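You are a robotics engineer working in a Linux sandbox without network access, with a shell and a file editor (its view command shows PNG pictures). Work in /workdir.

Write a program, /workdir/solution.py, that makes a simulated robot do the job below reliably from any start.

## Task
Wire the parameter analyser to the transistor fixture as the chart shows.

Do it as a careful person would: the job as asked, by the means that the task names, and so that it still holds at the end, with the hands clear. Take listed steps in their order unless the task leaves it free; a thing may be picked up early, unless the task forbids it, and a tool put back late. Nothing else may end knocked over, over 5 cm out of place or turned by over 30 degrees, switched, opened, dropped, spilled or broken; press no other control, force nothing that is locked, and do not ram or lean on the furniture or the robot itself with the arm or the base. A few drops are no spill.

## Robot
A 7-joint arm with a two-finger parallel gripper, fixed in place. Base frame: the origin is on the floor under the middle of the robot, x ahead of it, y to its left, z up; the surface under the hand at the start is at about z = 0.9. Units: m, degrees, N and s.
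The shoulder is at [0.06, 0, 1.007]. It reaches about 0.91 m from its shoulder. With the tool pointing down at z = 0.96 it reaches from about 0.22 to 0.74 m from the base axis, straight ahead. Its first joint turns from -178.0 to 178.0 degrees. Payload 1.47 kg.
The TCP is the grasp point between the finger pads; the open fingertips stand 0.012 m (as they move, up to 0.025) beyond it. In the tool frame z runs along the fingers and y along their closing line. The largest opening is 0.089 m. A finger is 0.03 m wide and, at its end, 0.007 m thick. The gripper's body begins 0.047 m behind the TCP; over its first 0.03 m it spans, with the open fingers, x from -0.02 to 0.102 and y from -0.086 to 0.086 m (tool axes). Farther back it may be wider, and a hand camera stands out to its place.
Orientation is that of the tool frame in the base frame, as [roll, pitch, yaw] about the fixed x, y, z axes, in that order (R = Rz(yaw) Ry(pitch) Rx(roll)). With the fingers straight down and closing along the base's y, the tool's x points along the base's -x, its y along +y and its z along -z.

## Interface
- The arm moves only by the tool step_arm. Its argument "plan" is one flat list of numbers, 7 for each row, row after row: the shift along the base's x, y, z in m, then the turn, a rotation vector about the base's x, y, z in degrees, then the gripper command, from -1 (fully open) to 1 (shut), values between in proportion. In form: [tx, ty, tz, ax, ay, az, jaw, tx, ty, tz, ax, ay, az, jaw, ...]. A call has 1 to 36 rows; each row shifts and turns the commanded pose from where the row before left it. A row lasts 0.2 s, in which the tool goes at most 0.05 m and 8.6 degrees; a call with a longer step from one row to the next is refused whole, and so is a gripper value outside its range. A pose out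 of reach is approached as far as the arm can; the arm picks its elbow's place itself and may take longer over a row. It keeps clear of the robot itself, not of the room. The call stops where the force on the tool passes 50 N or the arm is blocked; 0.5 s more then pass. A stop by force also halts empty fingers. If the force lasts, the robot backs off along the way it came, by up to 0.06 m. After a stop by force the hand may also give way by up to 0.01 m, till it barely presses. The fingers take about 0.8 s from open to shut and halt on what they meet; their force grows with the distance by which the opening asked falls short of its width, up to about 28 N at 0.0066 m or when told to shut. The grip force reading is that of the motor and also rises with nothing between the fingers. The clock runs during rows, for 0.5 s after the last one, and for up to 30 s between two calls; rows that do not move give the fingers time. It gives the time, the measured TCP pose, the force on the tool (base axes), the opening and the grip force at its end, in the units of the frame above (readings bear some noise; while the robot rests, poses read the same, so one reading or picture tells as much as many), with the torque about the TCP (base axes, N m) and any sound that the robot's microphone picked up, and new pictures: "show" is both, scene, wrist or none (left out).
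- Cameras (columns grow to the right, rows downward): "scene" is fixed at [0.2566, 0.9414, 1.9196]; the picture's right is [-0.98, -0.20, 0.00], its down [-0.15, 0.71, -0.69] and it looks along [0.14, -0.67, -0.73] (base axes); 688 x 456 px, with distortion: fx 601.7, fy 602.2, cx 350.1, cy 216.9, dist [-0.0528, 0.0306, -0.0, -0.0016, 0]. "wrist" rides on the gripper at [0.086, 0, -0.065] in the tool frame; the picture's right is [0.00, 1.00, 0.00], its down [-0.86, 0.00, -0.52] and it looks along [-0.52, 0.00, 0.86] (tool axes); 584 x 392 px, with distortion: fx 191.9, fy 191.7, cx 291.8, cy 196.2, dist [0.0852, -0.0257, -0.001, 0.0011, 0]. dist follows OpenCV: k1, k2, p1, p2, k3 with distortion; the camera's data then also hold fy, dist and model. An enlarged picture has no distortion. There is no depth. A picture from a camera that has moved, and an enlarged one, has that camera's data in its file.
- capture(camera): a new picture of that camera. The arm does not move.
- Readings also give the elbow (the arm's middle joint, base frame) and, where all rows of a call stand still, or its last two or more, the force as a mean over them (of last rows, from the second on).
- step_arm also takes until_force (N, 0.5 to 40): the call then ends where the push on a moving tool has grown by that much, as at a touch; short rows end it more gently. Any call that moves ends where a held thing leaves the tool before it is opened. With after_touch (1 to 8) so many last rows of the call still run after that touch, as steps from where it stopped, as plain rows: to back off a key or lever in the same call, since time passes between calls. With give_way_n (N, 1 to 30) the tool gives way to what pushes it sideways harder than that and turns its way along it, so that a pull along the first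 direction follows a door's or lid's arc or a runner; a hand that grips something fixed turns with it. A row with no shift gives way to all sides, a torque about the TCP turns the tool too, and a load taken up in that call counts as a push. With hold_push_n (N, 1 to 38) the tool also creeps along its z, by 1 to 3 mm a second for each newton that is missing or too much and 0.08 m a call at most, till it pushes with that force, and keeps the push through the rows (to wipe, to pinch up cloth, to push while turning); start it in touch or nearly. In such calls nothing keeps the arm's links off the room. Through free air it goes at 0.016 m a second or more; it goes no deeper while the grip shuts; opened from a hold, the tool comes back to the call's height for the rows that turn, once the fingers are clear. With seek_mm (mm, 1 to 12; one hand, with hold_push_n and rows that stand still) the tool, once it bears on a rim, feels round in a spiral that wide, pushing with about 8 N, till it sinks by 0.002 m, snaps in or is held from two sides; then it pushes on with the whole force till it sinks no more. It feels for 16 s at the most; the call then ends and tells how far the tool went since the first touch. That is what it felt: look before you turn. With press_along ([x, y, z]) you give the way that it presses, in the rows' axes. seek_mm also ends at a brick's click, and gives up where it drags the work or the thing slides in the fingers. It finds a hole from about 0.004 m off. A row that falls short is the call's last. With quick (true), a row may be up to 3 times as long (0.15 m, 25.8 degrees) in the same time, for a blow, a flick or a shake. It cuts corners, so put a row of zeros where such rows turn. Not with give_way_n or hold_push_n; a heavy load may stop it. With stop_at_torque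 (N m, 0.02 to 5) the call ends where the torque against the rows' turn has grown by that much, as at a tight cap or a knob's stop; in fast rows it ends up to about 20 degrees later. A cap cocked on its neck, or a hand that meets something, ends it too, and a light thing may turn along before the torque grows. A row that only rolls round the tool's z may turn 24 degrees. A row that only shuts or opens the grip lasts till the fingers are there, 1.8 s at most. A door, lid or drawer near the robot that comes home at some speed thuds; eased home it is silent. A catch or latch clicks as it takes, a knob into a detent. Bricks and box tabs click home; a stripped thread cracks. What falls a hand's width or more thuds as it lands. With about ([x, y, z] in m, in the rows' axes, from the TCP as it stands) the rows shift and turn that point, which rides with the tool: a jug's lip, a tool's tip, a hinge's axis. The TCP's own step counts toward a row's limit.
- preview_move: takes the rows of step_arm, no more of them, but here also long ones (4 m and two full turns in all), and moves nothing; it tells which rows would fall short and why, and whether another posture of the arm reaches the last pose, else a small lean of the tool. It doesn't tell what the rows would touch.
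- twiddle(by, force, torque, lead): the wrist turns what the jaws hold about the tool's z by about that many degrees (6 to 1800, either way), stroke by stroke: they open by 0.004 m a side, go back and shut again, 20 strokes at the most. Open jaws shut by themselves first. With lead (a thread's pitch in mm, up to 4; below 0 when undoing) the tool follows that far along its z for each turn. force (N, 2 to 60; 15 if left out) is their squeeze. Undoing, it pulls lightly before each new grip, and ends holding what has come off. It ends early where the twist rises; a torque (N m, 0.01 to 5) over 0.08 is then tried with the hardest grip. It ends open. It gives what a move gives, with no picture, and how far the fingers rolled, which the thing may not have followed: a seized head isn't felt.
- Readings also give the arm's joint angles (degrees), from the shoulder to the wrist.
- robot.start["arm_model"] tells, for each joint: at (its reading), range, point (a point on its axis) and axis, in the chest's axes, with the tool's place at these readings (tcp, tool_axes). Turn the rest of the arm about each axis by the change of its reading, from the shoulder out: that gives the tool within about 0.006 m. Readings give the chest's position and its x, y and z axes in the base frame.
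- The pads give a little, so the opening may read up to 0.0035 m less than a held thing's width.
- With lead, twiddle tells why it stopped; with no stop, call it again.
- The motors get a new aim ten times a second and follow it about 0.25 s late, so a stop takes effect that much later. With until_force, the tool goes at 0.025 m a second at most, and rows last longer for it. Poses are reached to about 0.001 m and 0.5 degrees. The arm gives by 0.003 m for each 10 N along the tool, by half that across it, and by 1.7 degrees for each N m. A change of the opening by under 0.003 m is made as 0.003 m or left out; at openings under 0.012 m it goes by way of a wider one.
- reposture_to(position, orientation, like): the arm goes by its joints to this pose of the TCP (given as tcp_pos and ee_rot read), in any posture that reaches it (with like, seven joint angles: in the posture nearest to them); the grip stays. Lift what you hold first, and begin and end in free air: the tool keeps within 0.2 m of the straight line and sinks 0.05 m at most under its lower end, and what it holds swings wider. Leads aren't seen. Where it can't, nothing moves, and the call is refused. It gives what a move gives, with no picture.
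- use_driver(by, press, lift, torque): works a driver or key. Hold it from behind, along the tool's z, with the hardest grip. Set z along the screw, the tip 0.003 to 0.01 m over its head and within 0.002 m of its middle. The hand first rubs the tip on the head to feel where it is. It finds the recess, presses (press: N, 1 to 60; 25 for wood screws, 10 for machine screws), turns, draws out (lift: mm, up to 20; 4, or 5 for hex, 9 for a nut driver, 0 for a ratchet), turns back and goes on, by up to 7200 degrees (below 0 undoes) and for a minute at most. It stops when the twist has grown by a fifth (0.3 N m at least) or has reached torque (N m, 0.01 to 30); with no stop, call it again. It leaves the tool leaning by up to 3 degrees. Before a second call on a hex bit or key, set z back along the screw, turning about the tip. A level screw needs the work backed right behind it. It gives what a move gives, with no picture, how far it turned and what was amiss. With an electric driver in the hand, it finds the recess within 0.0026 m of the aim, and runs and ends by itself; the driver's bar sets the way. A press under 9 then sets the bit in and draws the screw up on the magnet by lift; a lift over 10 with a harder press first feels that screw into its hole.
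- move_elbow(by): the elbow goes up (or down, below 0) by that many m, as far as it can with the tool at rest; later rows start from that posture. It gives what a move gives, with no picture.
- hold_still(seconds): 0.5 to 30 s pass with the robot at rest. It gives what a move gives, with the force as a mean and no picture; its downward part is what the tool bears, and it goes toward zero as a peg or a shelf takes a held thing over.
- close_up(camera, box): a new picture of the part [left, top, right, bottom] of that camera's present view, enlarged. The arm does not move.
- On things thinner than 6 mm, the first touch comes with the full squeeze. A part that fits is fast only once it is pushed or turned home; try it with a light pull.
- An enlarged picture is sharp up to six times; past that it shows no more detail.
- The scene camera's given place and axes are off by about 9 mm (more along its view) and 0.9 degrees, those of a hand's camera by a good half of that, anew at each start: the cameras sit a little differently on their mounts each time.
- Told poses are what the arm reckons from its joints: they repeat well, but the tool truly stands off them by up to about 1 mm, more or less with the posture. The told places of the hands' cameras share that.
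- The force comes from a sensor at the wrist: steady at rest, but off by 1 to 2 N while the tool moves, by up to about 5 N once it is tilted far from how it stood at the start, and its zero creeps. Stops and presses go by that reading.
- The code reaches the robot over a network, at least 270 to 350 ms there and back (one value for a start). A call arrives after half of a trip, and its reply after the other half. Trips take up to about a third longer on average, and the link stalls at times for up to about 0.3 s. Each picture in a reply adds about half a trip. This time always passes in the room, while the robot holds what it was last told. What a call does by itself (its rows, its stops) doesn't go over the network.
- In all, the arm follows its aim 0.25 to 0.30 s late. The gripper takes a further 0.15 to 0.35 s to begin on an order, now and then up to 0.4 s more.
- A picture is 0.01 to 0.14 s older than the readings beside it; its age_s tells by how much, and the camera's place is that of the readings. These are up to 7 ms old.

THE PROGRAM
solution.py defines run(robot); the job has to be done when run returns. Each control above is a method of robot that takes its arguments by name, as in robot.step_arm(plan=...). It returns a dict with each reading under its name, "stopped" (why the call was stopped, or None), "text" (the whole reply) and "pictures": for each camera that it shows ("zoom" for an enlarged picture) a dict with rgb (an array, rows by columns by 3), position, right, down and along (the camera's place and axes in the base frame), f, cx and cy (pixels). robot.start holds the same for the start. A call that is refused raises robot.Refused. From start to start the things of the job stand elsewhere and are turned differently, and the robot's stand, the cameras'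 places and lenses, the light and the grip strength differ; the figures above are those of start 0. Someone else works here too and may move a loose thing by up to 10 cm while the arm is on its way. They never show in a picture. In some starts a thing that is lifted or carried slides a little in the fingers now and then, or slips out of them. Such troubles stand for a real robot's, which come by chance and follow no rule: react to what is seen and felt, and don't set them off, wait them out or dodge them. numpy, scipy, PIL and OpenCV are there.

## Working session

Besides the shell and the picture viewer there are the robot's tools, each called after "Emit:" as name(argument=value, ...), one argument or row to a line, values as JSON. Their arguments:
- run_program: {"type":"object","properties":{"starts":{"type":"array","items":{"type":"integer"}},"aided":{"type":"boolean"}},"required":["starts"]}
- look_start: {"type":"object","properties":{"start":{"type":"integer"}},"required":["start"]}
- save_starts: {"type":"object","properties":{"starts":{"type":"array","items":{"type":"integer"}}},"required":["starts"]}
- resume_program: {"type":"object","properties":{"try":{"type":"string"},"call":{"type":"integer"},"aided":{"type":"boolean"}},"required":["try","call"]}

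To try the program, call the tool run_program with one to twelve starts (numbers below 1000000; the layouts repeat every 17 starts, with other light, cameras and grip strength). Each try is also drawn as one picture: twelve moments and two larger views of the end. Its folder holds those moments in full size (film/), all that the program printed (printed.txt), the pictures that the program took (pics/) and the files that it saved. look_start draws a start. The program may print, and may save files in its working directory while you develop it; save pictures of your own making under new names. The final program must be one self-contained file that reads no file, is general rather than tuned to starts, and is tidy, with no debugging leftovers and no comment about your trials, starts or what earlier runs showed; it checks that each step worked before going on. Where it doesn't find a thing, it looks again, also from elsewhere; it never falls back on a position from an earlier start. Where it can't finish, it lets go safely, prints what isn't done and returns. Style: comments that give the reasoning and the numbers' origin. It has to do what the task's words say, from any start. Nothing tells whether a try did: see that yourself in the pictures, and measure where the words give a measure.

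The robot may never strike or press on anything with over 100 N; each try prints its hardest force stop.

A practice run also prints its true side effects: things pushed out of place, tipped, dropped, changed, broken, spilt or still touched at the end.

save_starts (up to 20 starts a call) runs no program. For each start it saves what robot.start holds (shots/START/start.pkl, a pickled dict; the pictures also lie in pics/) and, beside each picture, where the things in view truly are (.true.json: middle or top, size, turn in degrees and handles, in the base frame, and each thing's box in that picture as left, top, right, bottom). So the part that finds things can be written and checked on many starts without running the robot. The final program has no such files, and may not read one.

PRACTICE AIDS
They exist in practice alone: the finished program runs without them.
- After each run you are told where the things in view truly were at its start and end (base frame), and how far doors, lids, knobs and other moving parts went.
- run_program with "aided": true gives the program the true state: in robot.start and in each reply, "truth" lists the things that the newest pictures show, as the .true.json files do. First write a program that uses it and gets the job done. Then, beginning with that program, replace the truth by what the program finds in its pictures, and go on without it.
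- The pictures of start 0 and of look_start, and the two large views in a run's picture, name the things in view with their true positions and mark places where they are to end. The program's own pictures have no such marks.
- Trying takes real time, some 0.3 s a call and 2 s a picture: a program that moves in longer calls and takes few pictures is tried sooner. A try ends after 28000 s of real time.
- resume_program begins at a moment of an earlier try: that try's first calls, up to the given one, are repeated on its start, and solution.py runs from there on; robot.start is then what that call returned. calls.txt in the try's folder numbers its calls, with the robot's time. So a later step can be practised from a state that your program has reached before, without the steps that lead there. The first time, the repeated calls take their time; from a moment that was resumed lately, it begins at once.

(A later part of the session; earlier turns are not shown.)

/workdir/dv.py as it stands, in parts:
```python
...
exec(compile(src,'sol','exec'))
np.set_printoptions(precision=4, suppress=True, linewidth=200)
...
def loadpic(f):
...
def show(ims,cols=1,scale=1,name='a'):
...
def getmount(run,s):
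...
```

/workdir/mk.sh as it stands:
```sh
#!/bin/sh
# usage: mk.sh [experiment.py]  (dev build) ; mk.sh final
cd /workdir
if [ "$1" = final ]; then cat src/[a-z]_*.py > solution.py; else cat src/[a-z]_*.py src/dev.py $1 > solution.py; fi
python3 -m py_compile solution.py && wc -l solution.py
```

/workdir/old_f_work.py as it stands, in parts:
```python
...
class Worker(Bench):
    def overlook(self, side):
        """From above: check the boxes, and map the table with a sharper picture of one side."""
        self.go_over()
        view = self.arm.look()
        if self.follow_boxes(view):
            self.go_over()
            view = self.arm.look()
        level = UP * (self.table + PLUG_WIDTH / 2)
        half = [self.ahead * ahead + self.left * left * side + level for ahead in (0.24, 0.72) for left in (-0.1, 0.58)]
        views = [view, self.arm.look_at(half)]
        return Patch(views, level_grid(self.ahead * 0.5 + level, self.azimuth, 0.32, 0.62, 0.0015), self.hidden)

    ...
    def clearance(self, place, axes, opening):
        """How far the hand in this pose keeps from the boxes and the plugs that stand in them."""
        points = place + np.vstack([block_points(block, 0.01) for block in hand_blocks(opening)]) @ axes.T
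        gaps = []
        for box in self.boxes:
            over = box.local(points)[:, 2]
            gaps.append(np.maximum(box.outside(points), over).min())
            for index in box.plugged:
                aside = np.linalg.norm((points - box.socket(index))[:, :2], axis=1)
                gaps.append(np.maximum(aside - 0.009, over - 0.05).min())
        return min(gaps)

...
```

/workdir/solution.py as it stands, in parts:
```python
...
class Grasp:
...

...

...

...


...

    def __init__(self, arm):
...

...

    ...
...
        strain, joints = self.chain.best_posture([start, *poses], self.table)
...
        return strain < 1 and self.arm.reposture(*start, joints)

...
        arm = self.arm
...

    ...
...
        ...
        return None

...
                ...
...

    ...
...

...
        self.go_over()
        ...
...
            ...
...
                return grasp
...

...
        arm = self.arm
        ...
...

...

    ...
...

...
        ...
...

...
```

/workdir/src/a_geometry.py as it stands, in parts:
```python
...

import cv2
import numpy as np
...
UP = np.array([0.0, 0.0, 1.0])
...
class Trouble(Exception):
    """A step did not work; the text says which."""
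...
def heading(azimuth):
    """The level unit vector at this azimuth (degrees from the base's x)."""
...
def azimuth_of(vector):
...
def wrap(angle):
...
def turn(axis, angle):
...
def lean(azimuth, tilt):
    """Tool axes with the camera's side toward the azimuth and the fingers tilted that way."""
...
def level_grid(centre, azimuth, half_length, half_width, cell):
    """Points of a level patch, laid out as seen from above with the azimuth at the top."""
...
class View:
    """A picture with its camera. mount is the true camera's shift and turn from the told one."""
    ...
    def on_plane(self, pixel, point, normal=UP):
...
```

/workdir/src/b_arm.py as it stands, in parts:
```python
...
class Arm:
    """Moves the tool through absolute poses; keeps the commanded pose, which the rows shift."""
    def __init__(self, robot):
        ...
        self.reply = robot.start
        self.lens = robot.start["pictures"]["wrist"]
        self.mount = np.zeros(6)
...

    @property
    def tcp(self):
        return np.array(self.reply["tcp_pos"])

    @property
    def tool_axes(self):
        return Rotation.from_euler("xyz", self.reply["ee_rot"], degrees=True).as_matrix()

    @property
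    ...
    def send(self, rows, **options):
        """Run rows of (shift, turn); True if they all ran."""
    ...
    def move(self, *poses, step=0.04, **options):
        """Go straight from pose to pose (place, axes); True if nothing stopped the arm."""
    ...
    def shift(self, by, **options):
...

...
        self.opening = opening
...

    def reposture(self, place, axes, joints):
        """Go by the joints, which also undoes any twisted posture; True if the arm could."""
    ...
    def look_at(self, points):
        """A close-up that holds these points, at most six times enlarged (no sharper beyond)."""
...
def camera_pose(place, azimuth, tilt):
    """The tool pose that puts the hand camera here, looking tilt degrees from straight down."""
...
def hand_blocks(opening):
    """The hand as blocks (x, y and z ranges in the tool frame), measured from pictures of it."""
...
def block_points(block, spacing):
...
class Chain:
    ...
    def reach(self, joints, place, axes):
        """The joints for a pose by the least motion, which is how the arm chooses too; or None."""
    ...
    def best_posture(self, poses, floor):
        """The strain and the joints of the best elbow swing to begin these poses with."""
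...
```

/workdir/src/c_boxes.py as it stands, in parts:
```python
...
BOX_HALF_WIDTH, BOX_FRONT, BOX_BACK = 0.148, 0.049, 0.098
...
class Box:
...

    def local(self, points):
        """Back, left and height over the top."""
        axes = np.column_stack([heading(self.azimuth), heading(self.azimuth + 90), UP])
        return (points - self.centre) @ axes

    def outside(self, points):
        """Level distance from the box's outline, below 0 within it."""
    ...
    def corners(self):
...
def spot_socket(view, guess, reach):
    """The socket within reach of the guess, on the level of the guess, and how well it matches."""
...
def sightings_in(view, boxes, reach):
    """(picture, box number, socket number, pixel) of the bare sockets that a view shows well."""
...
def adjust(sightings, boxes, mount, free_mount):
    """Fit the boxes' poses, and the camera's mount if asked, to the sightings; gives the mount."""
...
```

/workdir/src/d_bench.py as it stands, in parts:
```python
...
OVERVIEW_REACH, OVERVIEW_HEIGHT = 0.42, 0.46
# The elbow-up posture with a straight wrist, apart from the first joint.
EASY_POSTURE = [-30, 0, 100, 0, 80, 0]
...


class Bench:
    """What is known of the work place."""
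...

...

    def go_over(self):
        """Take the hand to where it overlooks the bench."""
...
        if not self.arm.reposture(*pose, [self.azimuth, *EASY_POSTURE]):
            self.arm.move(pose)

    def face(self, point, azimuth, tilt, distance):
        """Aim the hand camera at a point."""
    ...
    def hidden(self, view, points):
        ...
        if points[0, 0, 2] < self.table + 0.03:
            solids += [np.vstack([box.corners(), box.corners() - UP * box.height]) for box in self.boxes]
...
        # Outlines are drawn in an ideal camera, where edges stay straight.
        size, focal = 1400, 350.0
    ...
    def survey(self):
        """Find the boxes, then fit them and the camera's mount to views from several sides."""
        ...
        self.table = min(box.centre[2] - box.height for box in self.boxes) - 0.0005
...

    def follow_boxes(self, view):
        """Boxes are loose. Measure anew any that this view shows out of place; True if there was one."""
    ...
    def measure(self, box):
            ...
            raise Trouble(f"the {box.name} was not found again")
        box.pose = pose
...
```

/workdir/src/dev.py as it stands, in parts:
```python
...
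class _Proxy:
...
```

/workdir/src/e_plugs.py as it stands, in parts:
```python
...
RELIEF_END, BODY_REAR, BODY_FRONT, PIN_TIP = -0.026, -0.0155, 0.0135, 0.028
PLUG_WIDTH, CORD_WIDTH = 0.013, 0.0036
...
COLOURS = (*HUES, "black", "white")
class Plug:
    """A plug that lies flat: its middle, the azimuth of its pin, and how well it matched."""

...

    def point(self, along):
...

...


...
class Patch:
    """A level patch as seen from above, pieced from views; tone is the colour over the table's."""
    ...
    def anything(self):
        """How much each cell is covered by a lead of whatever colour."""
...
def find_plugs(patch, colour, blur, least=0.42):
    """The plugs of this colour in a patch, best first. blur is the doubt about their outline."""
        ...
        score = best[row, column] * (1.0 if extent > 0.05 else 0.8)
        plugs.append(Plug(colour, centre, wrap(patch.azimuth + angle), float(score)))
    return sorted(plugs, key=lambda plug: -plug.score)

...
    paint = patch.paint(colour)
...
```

```bash
cd /workdir && cp src/f_work.py old_f_work.py && rm src/f_work.py && python3 - <<'E'
import re
p='/workdir/src/e_plugs.py'; s=open(p).read()
s=s.replace('''    def local(self, points):
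        offset = points - self.centre
        return offset @ heading(self.azimuth), offset @ heading(self.azimuth + 90)
''','''    def top(self):
        """Points of its upper side, for keeping the fingers off it."""
        across = heading(self.azimuth + 90) * PLUG_WIDTH / 2
        body = [self.point(along) + side * across for along in np.linspace(BODY_REAR, BODY_FRONT, 7) for side in (-1, 0, 1)]
        ends = [self.point(along) for along in (RELIEF_END, -0.021, 0.02, PIN_TIP)]
        return np.vstack([np.array(body) + UP * PLUG_WIDTH / 2, np.array(ends) + UP * 0.003])
''')
s=s.replace('''    def __init__(self, centre, azimuth, score):
        self.centre, self.azimuth, self.score = centre, azimuth, score
''','''    def __init__(self, colour, centre, azimuth, score):
        self.colour, self.centre, self.azimuth, self.score = colour, centre, azimuth, score
''')
s=s.replace("plugs.append(Plug(centre,","plugs.append(Plug(colour, centre,")
s=s.rstrip()+'''


def find_cord(patch, colour):
    """Points on the middle line of this colour's cord where it runs fairly straight, and its azimuths."""
    paint = patch.paint(colour)
    half_width = cv2.distanceTransform(np.uint8(paint > 0.45), cv2.DIST_L2, 5) * patch.cell
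    smooth = cv2.GaussianBlur(paint, (0, 0), 0.001 / patch.cell)
    # Squared, the gradients on a cord's two flanks agree; their mean gives its direction.
    square = (cv2.Sobel(smooth, -1, 1, 0) + 1j * cv2.Sobel(smooth, -1, 0, 1)) ** 2
    mean = ndimage.gaussian_filter(square, 0.006 / patch.cell)
    straight = np.abs(mean) > 0.8 * ndimage.gaussian_filter(np.abs(square), 0.006 / patch.cell)
    widest = ndimage.maximum_filter(half_width, 2 * int(0.003 / patch.cell) + 1)
    middle = straight & (half_width > 0.001) & (half_width > widest - 0.5 * patch.cell) & (widest < 0.0032)
    # Short pieces are glints or grain.
    pieces, count = ndimage.label(ndimage.maximum_filter(middle, 2 * int(0.003 / patch.cell) + 1), np.ones((3, 3)))
    spans = [0.0] + [np.hypot(a.stop - a.start, b.stop - b.start) * patch.cell for a, b in ndimage.find_objects(pieces)]
    middle &= np.array(spans)[pieces] > 0.03
    return patch.grid[middle], patch.azimuth - np.degrees(np.angle(mean[middle])) / 2


'''
open(p,'w').write(s)

p='/workdir/src/b_arm.py'; s=open(p).read()
s=s.replace('''    @property
    def width(self):
        return self.reply["gripper_width"]
''','''    @property
    def width(self):
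        return self.reply["gripper_width"]

    @property
    def joints(self):
        return np.array(self.reply["joint angles"])
''')
s=s.replace('''    def grip(self, opening):
        self.opening = opening
        self.send([np.zeros(6)])
''','''    def grip(self, opening, **options):
        self.opening = opening
        self.send([np.zeros(6)], **options)
''')
open(p,'w').write(s)

p='/workdir/src/d_bench.py'; s=open(p).read()
s=s.replace('''    def go_over(self):
        """Take the hand to where it overlooks the bench."""
        place = self.ahead * OVERVIEW_REACH + UP * (self.table + OVERVIEW_HEIGHT)
        pose = camera_pose(place, self.azimuth, 0)
        if not self.arm.reposture(*pose, [self.azimuth, *EASY_POSTURE]):
            self.arm.move(pose)
''','''    def high_pose(self, azimuth, aside=0.0):
        place = self.ahead * OVERVIEW_REACH + self.left * aside + UP * (self.table + OVERVIEW_HEIGHT)
        return camera_pose(place, azimuth, 0)

    def go_over(self):
        """Take the hand to where it overlooks the bench."""
        pose = self.high_pose(self.azimuth)
        if not self.arm.reposture(*pose, [self.azimuth, *EASY_POSTURE]):
            self.arm.move(pose)
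''')
s=s.replace('''            solids += [np.vstack([box.corners(), box.corners() - UP * box.height]) for box in self.boxes]
''','''            solids += [np.vstack([box.corners(), box.corners() - UP * box.height]) for box in self.boxes]
            solids += [box.socket(index) + block_points((-0.009, 0.009, -0.009, 0.009, 0, STANDING_HEIGHT), 1.0)
                       for box in self.boxes for index in box.plugged]
''')
s=s.replace('''EASY_POSTURE = [-30, 0, 100, 0, 80, 0]
''','''EASY_POSTURE = [-30, 0, 100, 0, 80, 0]
# A plug in its socket, with the first bend of its cord.
STANDING_HEIGHT = 0.05
''')
s=s.replace('''        box.pose = pose
        adjust(sightings_in(view, self.boxes, 0.002), self.boxes, self.arm.mount, False)
''','''        box.pose = pose
        adjust(sightings_in(view, self.boxes, 0.005), self.boxes, self.arm.mount, False)
        log('measured', box.name, box.pose, score)
''')
s=s.replace("        self.sightings = sightings\n","        log('mount', arm.mount.tolist()); log('boxes', [x.pose.tolist() for x in self.boxes], 'table', self.table, 'az', self.azimuth)\n")
open(p,'w').write(s)
E
cat > src/f_handle.py <<'E'
# ---------------------------------------------------------------- handling leads on the table

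# The hand takes a lying plug leaning this far toward its pin. Turned by a right angle, it then
# leans 40 degrees the other way with the pin down, and the cord leaves freely beside the fingers.
PICK_TILT = 50
# The finger corner that is lowest in that lean, and the place along the plug where it goes.
FINGER_CORNER, CORNER_ALONG = np.array([-0.015, 0.0, 0.024]), -0.010
# What the opening reads with a plug gripped squarely, with one gripped anyhow, and with a cord.
SQUARE_HOLD, ANY_HOLD, CORD_HOLD = (0.0115, 0.0142), (0.010, 0.03), (0.0012, 0.0045)


class Grasp:
    """A way to take what lies at a point of the table: the hand leans by tilt toward the azimuth,
    is rolled about that direction, and sets its lowest corner down this far along from the point."""

    def __init__(self, point, azimuth, tilt=PICK_TILT, roll=0, opening=0.022, along=CORNER_ALONG):
        self.point, self.azimuth, self.tilt, self.roll = point, azimuth, tilt, roll
        self.opening, self.along = opening, along

    def pose(self, height=0.0, point=None, swing=0.0):
        """The tool's pose at this height over the grasp, or over another point and swung round."""
        way = heading(self.azimuth + swing)
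        axes = turn(way, self.roll) @ lean(self.azimuth + swing, self.tilt)
        # Rolled, one finger's outer edge meets the table first.
        height += (self.opening / 2 + 0.007) * abs(np.sin(np.radians(self.roll)))
        return (self.point if point is None else point) + self.along * way + UP * height - axes @ FINGER_CORNER, axes

    def meets(self, points, margin=0.0015):
        """Which of these points lie in the fingers or between them."""
        place, axes = self.pose()
        x, y, z = np.abs((points - place) @ axes[:, 0]), np.abs((points - place) @ axes[:, 1]), (points - place) @ axes[:, 2]
        return np.any([(x < wide + margin) & (y < outer + margin) & (z < end + margin)
                       for _, wide, _, outer, _, end in hand_blocks(self.opening)[:2]], axis=0)


class Handler(Bench):
    """Finds leads on the table, takes them up and lays them down."""

    def __init__(self, arm):
        super().__init__(arm)
        self.map = None
        self.bad_places = []

    def on_table(self, point):
        return np.r_[point[:2], self.table]

    def room(self, points):
        """Level distance from the nearer box."""
        return np.min([box.outside(points) for box in self.boxes], axis=0)

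    def clearance(self, pose, opening):
        """How far the hand in this pose keeps from the boxes and the plugs that stand in them."""
        points = pose[0] + np.vstack([block_points(block, 0.01) for block in hand_blocks(opening)]) @ pose[1].T
        gaps = []
        for box in self.boxes:
            over = box.local(points)[:, 2]
            gaps.append(np.maximum(box.outside(points), over).min())
            for index in box.plugged:
                aside = np.linalg.norm((points - box.socket(index))[:, :2], axis=1)
                gaps.append(np.maximum(aside - 0.009, over - STANDING_HEIGHT).min())
        return min(gaps)

    def can_go(self, *poses):
        return self.chain.strain(self.arm.joints, poses, self.table) < 1

    def stage(self, *poses):
        """Take, high over the bench, the posture from which these poses go best; True if there is one."""
        start = self.high_pose(azimuth_of(poses[0][1][:, 0]))
        strain, joints = self.chain.best_posture([start, *poses], self.table)
        log('strain', strain)
        return strain < 1 and self.arm.reposture(*start, joints)

    def withdraw(self):
        """Let go and lift the hand clear of everything."""
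        arm = self.arm
        if arm.opening < arm.width + 0.004:
            arm.grip(arm.width + 0.011)
        arm.shift(UP * max(self.table + 0.24 - arm.place[2], 0.0))

    # -------- looking

    def overlook(self, side, aside=0.0):
        """From above: check the boxes, and map the table with a sharper picture of one side."""
        self.arm.opening = 0.012
        self.go_over()
        self.arm.move(self.high_pose(self.azimuth, aside))
        view = self.arm.look()
        if self.follow_boxes(view):
            self.arm.move(self.high_pose(self.azimuth, aside))
            view = self.arm.look()
        level = UP * (self.table + PLUG_WIDTH / 2)
        half = [self.ahead * ahead + self.left * left * side + level for ahead in (0.24, 0.72) for left in (-0.1, 0.58)]
        grid = level_grid(self.ahead * 0.5 + level, self.azimuth, 0.32, 0.62, 0.0015)
        self.map = Patch([view, self.arm.look_at(half)], grid, self.hidden)

    def look_down(self, point, azimuth, half, then=()):
        """The table round a point from close above, in a posture that suits the poses to come; or None."""
        point = self.on_table(point) + UP * 0.008
        for toward, tilt, after in ((azimuth, 0, then), (azimuth, 0, ()), (self.azimuth, 0, ()), (self.azimuth, 25, ())):
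            pose = camera_pose(point - max(0.21, 2.2 * half) * lean(toward, tilt)[:, 2], toward, tilt)
            if self.clearance(pose, 0.012) > 0.015 and self.stage(pose, *after) and self.arm.move(pose):
                grid = level_grid(point, toward, half, 1.45 * half, half / 120)
                return Patch([self.arm.look_at(grid[::len(grid) - 1, ::grid.shape[1] - 1])], grid, self.hidden)
        return None

    def locate(self, colour, side, then=lambda plug: ()):
        """A lying plug of this colour, by choice on this side, seen from close by, and its neighbours."""
        for look, aside in ((side, 0.0), (-side, 0.0), (side, 0.2 * side), (-side, -0.2 * side)):
            self.overlook(look, aside)
            plugs = [plug for plug in find_plugs(self.map, colour, 0.002) if plug.score > 0.53 and self.room(plug.centre) < 0.45]
            log('rough', [(p.centre, round(p.azimuth, 1), round(p.score, 2)) for p in plugs[:4]])
            # A stretch of cord scores about 0.5 and a plug over 0.7.
            for rough in sorted(plugs, key=lambda plug: -min(plug.score, 0.75) - 0.15 * side * (plug.centre @ self.left))[:3]:
                patch = self.look_down(rough.centre, rough.azimuth, 0.06, then(rough))
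                found = find_plugs(patch, colour, 0.0007, 0.62) if patch else []
                log('close', [(p.centre, round(p.azimuth, 1), round(p.score, 2)) for p in found[:2]])
                if found:
                    others = [plug for other in COLOURS for plug in find_plugs(patch, other, 0.0007, 0.62)
                              if np.linalg.norm(plug.centre - found[0].centre) > 0.008]
                    log('others', [(p.colour, p.centre, round(p.azimuth, 1), round(p.score, 2)) for p in others])
                    return found[0], others
                self.withdraw()
        raise Trouble(f"no loose {colour} plug was found")

    # -------- taking

    def feasible(self, grasp, others, then=()):
        tops = [np.c_[plug.top()[:, :2], np.minimum(plug.top()[:, 2], self.table + PLUG_WIDTH)] for plug in others]
        return (self.clearance(grasp.pose(), grasp.opening) > 0.005 and not any(grasp.meets(top).any() for top in tops)
                and self.can_go(grasp.pose(0.07), grasp.pose(), *then))

    def plug_grasps(self, plug, firm):
        """Grasps of a plug, best first. One that lies skew to the fingers squares itself as they shut.
        A firm grasp is good for plugging in; the others hold less, but do to move the plug."""
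        skews = (0, 10, -10, 20, -20, 30, -30)
        choices = (product([0], [PICK_TILT], [0], skews) if firm
                   else product((0, 180), (PICK_TILT, 30, 15, 0), (0, 10, -10, 15, -15, 20, -20), skews))
        for flip, tilt, roll, skew in sorted(choices, key=lambda c: c[0] / 180 - c[1] / 60 + abs(c[2]) / 4 + abs(c[3]) / 10):
            for opening in (0.022, 0.019):
                yield Grasp(self.on_table(plug.centre), plug.azimuth + flip + skew, tilt, roll, opening + 0.0004 * abs(skew))

    def cord_grasp(self, colour, near, allowed=lambda points: True):
        """A pinch of this colour's cord, as near to a point as there is room for the fingers."""
        self.go_over()
        patch = self.look_down(near, self.azimuth, 0.11)
        if not patch:
            raise Trouble(f"the {colour} cord is out of reach")
        points, azimuths = find_cord(patch, colour)
        own = patch.paint(colour) > 0.2
        foreign = patch.grid[(patch.anything() > 0.6) & ~ndimage.maximum_filter(own, 5)]
        choices = []
        for point, azimuth in list(zip(points[allowed(points) & (self.room(points) > 0.02)], azimuths[allowed(points) & (self.room(points) > 0.02)]))[::6]:
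            for flip in (0, 180):
                grasp = Grasp(self.on_table(point), azimuth + flip, 0, 0, 0.013, FINGER_CORNER[0])
                # Another cord under the fingertips would hold them off the table.
                clutter = grasp.meets(foreign).sum() * patch.cell ** 2 if len(foreign) else 0.0
                failed = sum(np.linalg.norm(point - place) < 0.02 for place in self.bad_places)
                choices.append((np.linalg.norm((point - near)[:2]) + min(clutter, 4e-5) * 3000 + 0.1 * failed
                                + abs(wrap(grasp.azimuth - self.azimuth)) * 1e-4, grasp))
        for cost, grasp in sorted(choices, key=lambda choice: choice[0]):
            if self.feasible(grasp, []):
                log('cord grasp', grasp.point, grasp.azimuth, 'cost', cost, len(choices))
                return grasp
        raise Trouble(f"there is no room to pinch the {colour} cord")

    def take(self, grasp, hold):
        """Feel for the table, shut the fingers and check the opening; gives the view at that moment."""
        arm = self.arm
        log('take', grasp.point, 'az', round(grasp.azimuth), 'tilt', grasp.tilt, 'roll', grasp.roll, 'open', grasp.opening)
        arm.opening = grasp.opening
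        if arm.move(grasp.pose(0.07), grasp.pose(0.022)):
            arm.move(grasp.pose(-0.005), step=0.003, until_force=3)
        landed = (arm.tcp - grasp.pose()[0])[2]
        log('landed', round(landed * 1000, 1))
        # On a neighbouring cord the fingers still reach the plug; on a plug they don't.
        if landed < 0.007:
            arm.shift(UP * 0.0007)
            arm.grip(0.0, show="wrist")
            if arm.width > hold[1] and landed < 0.003 and hold is not CORD_HOLD:
                # A cord that lies close beside the plug came along: grip over it.
                arm.grip(grasp.opening)
                arm.shift(UP * CORD_WIDTH)
                arm.grip(0.0, show="wrist")
            log('width', arm.width)
            if hold[0] < arm.width < hold[1]:
                return View(arm.reply["pictures"]["wrist"], arm.mount)
        self.bad_places.append(grasp.point)
        raise Trouble("the fingers did not get hold of the lead")

    def carry(self, *poses, step=0.025):
        """Move with a lead in the fingers."""
        if not self.arm.move(*poses, step=step) or self.arm.width < CORD_HOLD[0]:
            raise Trouble("the lead slipped out" if self.arm.width < CORD_HOLD[0] else "the arm was stopped")

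    def lay_down(self, grasp, point, swing=0.0):
        self.carry(grasp.pose(0.03, point, swing))
        self.arm.move(grasp.pose(-0.003, point, swing), step=0.004, until_force=2.5)
        self.withdraw()

    # -------- making room

    def free_place(self, plug, azimuth, room):
        """The least cluttered place for a plug nearby, this far from the boxes, toward its cord's side."""
        grid, cell = self.map.grid, self.map.cell
        down, right = cell * np.mgrid[-30:31, -30:31]
        c, s = np.cos(np.radians(azimuth - self.map.azimuth)), np.sin(np.radians(azimuth - self.map.azimuth))
        window = np.float32((np.abs(down * c + right * s) < 0.035) & (np.abs(down * s - right * c) < 0.02))
        cover = np.maximum(self.map.anything(), 0.3 * ~self.map.seen)
        clutter = cv2.filter2D(np.float32(cover), -1, window / window.sum())
        way = self.on_table(plug.centre) - grid * [1, 1, 0] - UP * self.table
        distance = np.linalg.norm(way, axis=-1)
        # The table is known to lie in front of the boxes; going toward the cord keeps that slack.
        in_front = np.any([(np.abs(box.local(grid)[..., 1]) < BOX_HALF_WIDTH + 0.04) & (box.local(grid)[..., 0] < 0)
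                           for box in self.boxes], axis=0)
        allowed = in_front & (self.room(grid) > room) & (self.room(grid) < 0.25) & (distance > 0.04)
        cost = 3 * clutter + distance + (way @ heading(plug.azimuth) < 0.35 * distance) * 0.15 + 10 * ~allowed
        return self.on_table(grid[np.unravel_index(np.argmin(cost), cost.shape)])

    def relocate(self, plug, others, room=0.1):
        """Move a plug to where the hand can take it firmly: by its body, or else by its cord."""
        # With the pin toward the robot the hand would have to lean in from beyond its reach.
        relative = wrap(plug.azimuth - self.azimuth)
        swing = np.clip(relative, -95, 95) - relative
        place = self.free_place(plug, plug.azimuth + swing, room)
        failures = sum(np.linalg.norm(self.on_table(plug.centre) - bad) < 0.012 for bad in self.bad_places)
        log('relocate to', place, 'swing', swing, 'failures', failures)
        for grasp in self.plug_grasps(plug, False) if failures % 2 == 0 else ():
            if self.feasible(grasp, others, [grasp.pose(0.03, place, swing)]):
                self.take(grasp, ANY_HOLD)
                self.carry(grasp.pose(0.006), grasp.pose(0.025, grasp.point + 0.2 * (place - grasp.point), 0.2 * swing), step=0.01)
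                return self.lay_down(grasp, place, swing)
        self.withdraw()
        self.bad_places.append(self.on_table(plug.centre))
        grasp = self.cord_grasp(plug.colour, plug.point(-0.06), lambda points: np.linalg.norm(points - plug.centre, axis=1) > 0.045)
        self.take(grasp, CORD_HOLD)
        self.carry(grasp.pose(0.03))
        # The plug trails behind the pinch, so go on past the place by that much.
        way = (place - grasp.point) / np.linalg.norm(place - grasp.point)
        end = place + way * min(np.linalg.norm(grasp.point - plug.centre), 0.06)
        self.lay_down(grasp, end if 0.07 < self.room(end) < 0.27 else place)


E
cat > src/h_wire.py <<'E'
# ---------------------------------------------------------------- plugging in

# Where the pin's tip stands in the tool frame after a firm grasp, and how deep it goes when seated.
USUAL_TIP, SEATED_DEPTH = np.array([0.0125, 0.0, 0.0495]), 0.0135
# Plugs go home with 35 N at the most; the robot stops itself at 50 N.
HARDEST_PUSH = 41
# The arm yields about half a millimetre for each newton; a little less is safe to correct by.
YIELD = np.array([0.00025, 0.00025, 0.00045])


class Wirer(Freer):
    """Takes plugs to their sockets."""

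    def route(self, box, index, azimuth, tip):
        """Poses that bring a plug, taken at this azimuth, from the front to just over its socket."""
        # Twenty degrees off square keep the last joint off its stop.
        axes = lean(box.azimuth + (160 if wrap(azimuth - self.azimuth) > 0 else -160), PICK_TILT - 90)
        over = box.socket(index) - axes @ tip
        return [(over + UP * 0.07 - heading(box.azimuth) * 0.12, axes), (over + UP * 0.07, axes), (over + UP * 0.025, axes)]

    def push(self, zero, blind):
        """Push down step by step: 'seated', 'missed' (the pin bears on the top) or 'stuck'."""
        arm = self.arm
        arm.heard = ""
        arm.shift(-UP * 0.022, step=0.003, until_force=2)
        touch, record = arm.tcp[2], []
        try:
            for _ in range(18):
                # The arm bends sideways under the push; following that force keeps the pin square.
                arm.shift((arm.force - zero) * YIELD * [1, 1, 0] - UP * 0.003)
                force, sunk = (arm.force - zero)[2], touch - arm.tcp[2]
                record.append(f"{sunk * 1000:.1f}:{force:.1f}({np.hypot(*(arm.force - zero)[:2]):.0f})")
                if "snap" in arm.heard:
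                    return "seated"
                # In its socket the pin sinks over 4 mm before the force reaches 10 N.
                if blind and force > 9 and sunk < 0.0025:
                    return "missed"
                if force > HARDEST_PUSH or sunk > SEATED_DEPTH + 0.006 or arm.width < SQUARE_HOLD[0]:
                    break
            return "stuck"
        finally:
            log('push', arm.heard, 'touch', round(touch, 4), *record)

    def ease(self, zero):
        """Take the strain out of the arm, short of pulling at the plug."""
        for _ in range(2):
            self.arm.shift((self.arm.force - zero - UP * 2) * YIELD, step=0.01)

    def insert(self, grasp, tip, box, index):
        """Seat the held plug in its socket and leave it there; if it won't go, lay it back."""
        arm = self.arm
        route = self.route(box, index, grasp.azimuth, tip)
        self.carry(grasp.pose(0.04), *route)
        socket, axes = box.socket(index), arm.axes
        arm.shift(-UP * 0.011, step=0.005, until_force=4)
        view = arm.look_at([socket + step * heading(box.azimuth + way) + UP * height
                            for step, height in ((0.032, 0), (0, 0.045)) for way in range(0, 360, 90)])
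        seen, score = spot_socket(view, socket, 0.006)
        across = view.tool_axes[:, 1]
        along = np.cross(across, UP)
        along *= np.sign(along @ heading(box.azimuth))
        log('hover score', round(score, 2), 'off', round((seen - socket) @ along * 1000, 1), round((seen - socket) @ across * 1000, 1))
        result = "hidden"
        if score > 0.45:
            # This slanting view is exact across the hand only.
            start = arm.place + socket + across * ((seen - socket) @ across) + UP * 0.008 - view.tcp - view.tool_axes @ tip
            # Between the pads the plug can be out of place only along the hand, so search that way.
            for offset in (0, 0.003, -0.003, 0.006, -0.006, 0.009, -0.009):
                self.carry((start + along * offset, axes))
                zero = arm.force
                result = self.push(zero, True)
                if result != "missed":
                    break
                self.carry((start + along * offset, axes))
        if result == "stuck" and arm.width > SQUARE_HOLD[0]:
            # The plug has slid in the fingers. It stands in its socket, so it can be gripped anew.
            self.ease(zero)
            arm.look_at(socket + UP * np.array([[-0.008], [0.05]]))
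            again = (socket - UP * (SEATED_DEPTH - 0.004) - axes @ USUAL_TIP, axes)
            arm.grip(0.021)
            arm.move(again, step=0.005)
            arm.grip(0.0)
            result = self.push(zero, False)
        if result == "seated":
            self.ease(zero)
            arm.grip(0.024)
            arm.move((arm.place - axes[:, 2] * 0.05, axes), (arm.place - axes[:, 2] * 0.11 + UP * 0.09, axes))
            return
        arm.look_at(socket + UP * np.array([[-0.008], [0.05]]))
        self.carry(route[2], step=0.005)
        self.carry(route[1], route[0], grasp.pose(0.05))
        self.lay_down(grasp, grasp.point)
        if result != "missed":
            self.sweep(box, index)
        raise Trouble(f"the plug did not go into the {box.name}: {result}")

    def sweep(self, box, index):
        """Wipe any cord off an empty socket, toward the front, with the shut fingertips."""
        arm = self.arm
        self.go_over()
        if self.follow_boxes(arm.look()):
            return
        log('sweep')
        arm.grip(0.0)
        wipe = Grasp(box.point(0.04, 0.0) + box.socket(index) - box.centre, box.azimuth, 0, 0, 0.0, FINGER_CORNER[0])
        if arm.move(wipe.pose(0.1), wipe.pose(0.015)):
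            arm.move(wipe.pose(-0.003), step=0.003, until_force=2.5)
            arm.shift(UP * 0.0015)
            arm.shift(-heading(box.azimuth) * 0.1, until_force=5)
        arm.shift(UP * 0.15)

    def connect(self, colour, box, index):
        """One attempt to get one of this lead's plugs into a socket, or at least nearer to that."""
        def onward(grasp):
            return [grasp.pose(0.04), *self.route(box, index, grasp.azimuth, USUAL_TIP)]

        def foreseen(plug):
            grasp = next(self.plug_grasps(plug, True))
            return [grasp.pose(), *onward(grasp)]

        plug, others = self.locate(colour, 1 if box is self.boxes[0] else -1, foreseen)
        tried = any(np.linalg.norm(self.on_table(plug.centre) - place) < 0.012 for place in self.bad_places)
        grasp = next((g for g in self.plug_grasps(plug, True) if not tried and self.feasible(g, others, onward(g))), None)
        if not grasp:
            return self.relocate(plug, others)
        view = self.take(grasp, SQUARE_HOLD)
        tip = grasp.point + PIN_TIP * heading(grasp.azimuth) + UP * PLUG_WIDTH / 2
        tip = (tip - view.tcp) @ view.tool_axes * [1, 0, 1]
        log('tip', tip * 1000)
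        self.insert(grasp, tip, box, index)
        box.plugged[index] = colour

    def wire(self, ends):
        """Make these connections (colour, box, socket); one that resists waits for the next round."""
        for _ in range(3):
            for colour, box, index in ends:
                for _ in range(4):
                    if index in box.plugged:
                        break
                    log('=====', colour, box.name, index)
                    try:
                        self.connect(colour, box, index)
                    except Trouble as trouble:
                        log('TROUBLE', trouble)
                        self.withdraw()


E
cat > src/g_free.py <<'E'
class Freer(Handler):
    pass


E
sed -i 's/^import cv2$/from itertools import product\n\nimport cv2/' src/a_geometry.py
cat > e_main.py <<'E'
def run(robot):
    w=Wirer(Arm(_Proxy(robot))); w.survey()
    ends=[]
    for k,(c,f) in enumerate(zip(('red','orange','blue','green','yellow','black','white'),(3,1,4,2,6,7,5))):
        ends+=[(c,w.boxes[0],k),(c,w.boxes[1],f-1)]
    w.wire(ends)
    w.overlook(1)
    for b in w.boxes:
        w.face(b.point(0,0),w.azimuth,35,0.33); w.arm.look_at(b.corners())
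    w.go_over()
    log('RESULT',[len(b.plugged) for b in w.boxes])
E
./mk.sh e_main.py
cat > /tmp/p.py <<'E'
import sys; sys.path.insert(0,'/workdir')
from dv import *
import time
secs=index(13,1); m=getmount(13,1); ims=[]
class A: width=0.012
b=Bench.__new__(Bench); b.arm=A(); b.table=0.9; b.boxes=[]
for k in (1,4,6,10,11,13):
    f=secs[k][2][2]; v=View(loadpic(f),m)
    c=v.on_plane(np.array(v.rgb.shape[1::-1])/2,UP*0.908); g=level_grid(c,azimuth_of(v.tool_axes[:,0]),0.06,0.087,0.0005)
    P=Patch([v],g,b.hidden); im=np.clip(P.tone*170,0,255).astype(np.uint8).copy(); t=time.time()
    for col in COLOURS:
        pts,az=find_cord(P,col)
        for p,a in list(zip(pts,az))[::12]:
            d=p-g[0,0]; r=-d@heading(P.azimuth)/P.cell; cc=-d@heading(P.azimuth+90)/P.cell; e=np.radians(a-P.azimuth)
            cv2.line(im,(int(cc),int(r)),(int(cc-7*np.sin(e)),int(r-7*np.cos(e))),(255,0,255),1)
    t1=time.time(); print(secs[k][0],[(p.colour,round(p.score,2)) for col in COLOURS for p in find_plugs(P,col,0.0007,0.55)],round(t1-t,2),round(time.time()-t1,2))
    ims.append(im)
show(ims,3,1.6)
E
sed -i 's/^exec(compile(src/def log(*a): pass\nexec(compile(src/' dv.py; python3 /tmp/p.py
```

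```text
1215 solution.py
red analyser 0 [('red', 0.96), ('black', 0.68)] 0.21 1.85
orange fixture 0 [] 0.19 1.5
blue fixture 3 [('blue', 0.59), ('white', 0.56)] 0.19 1.48
yellow fixture 5 [('green', 0.94)] 0.18 1.36
black analyser 5 [('yellow', 0.74), ('white', 0.88)] 0.19 1.44
white analyser 6 [] 0.18 1.4
saved (776, 1680, 3)
```

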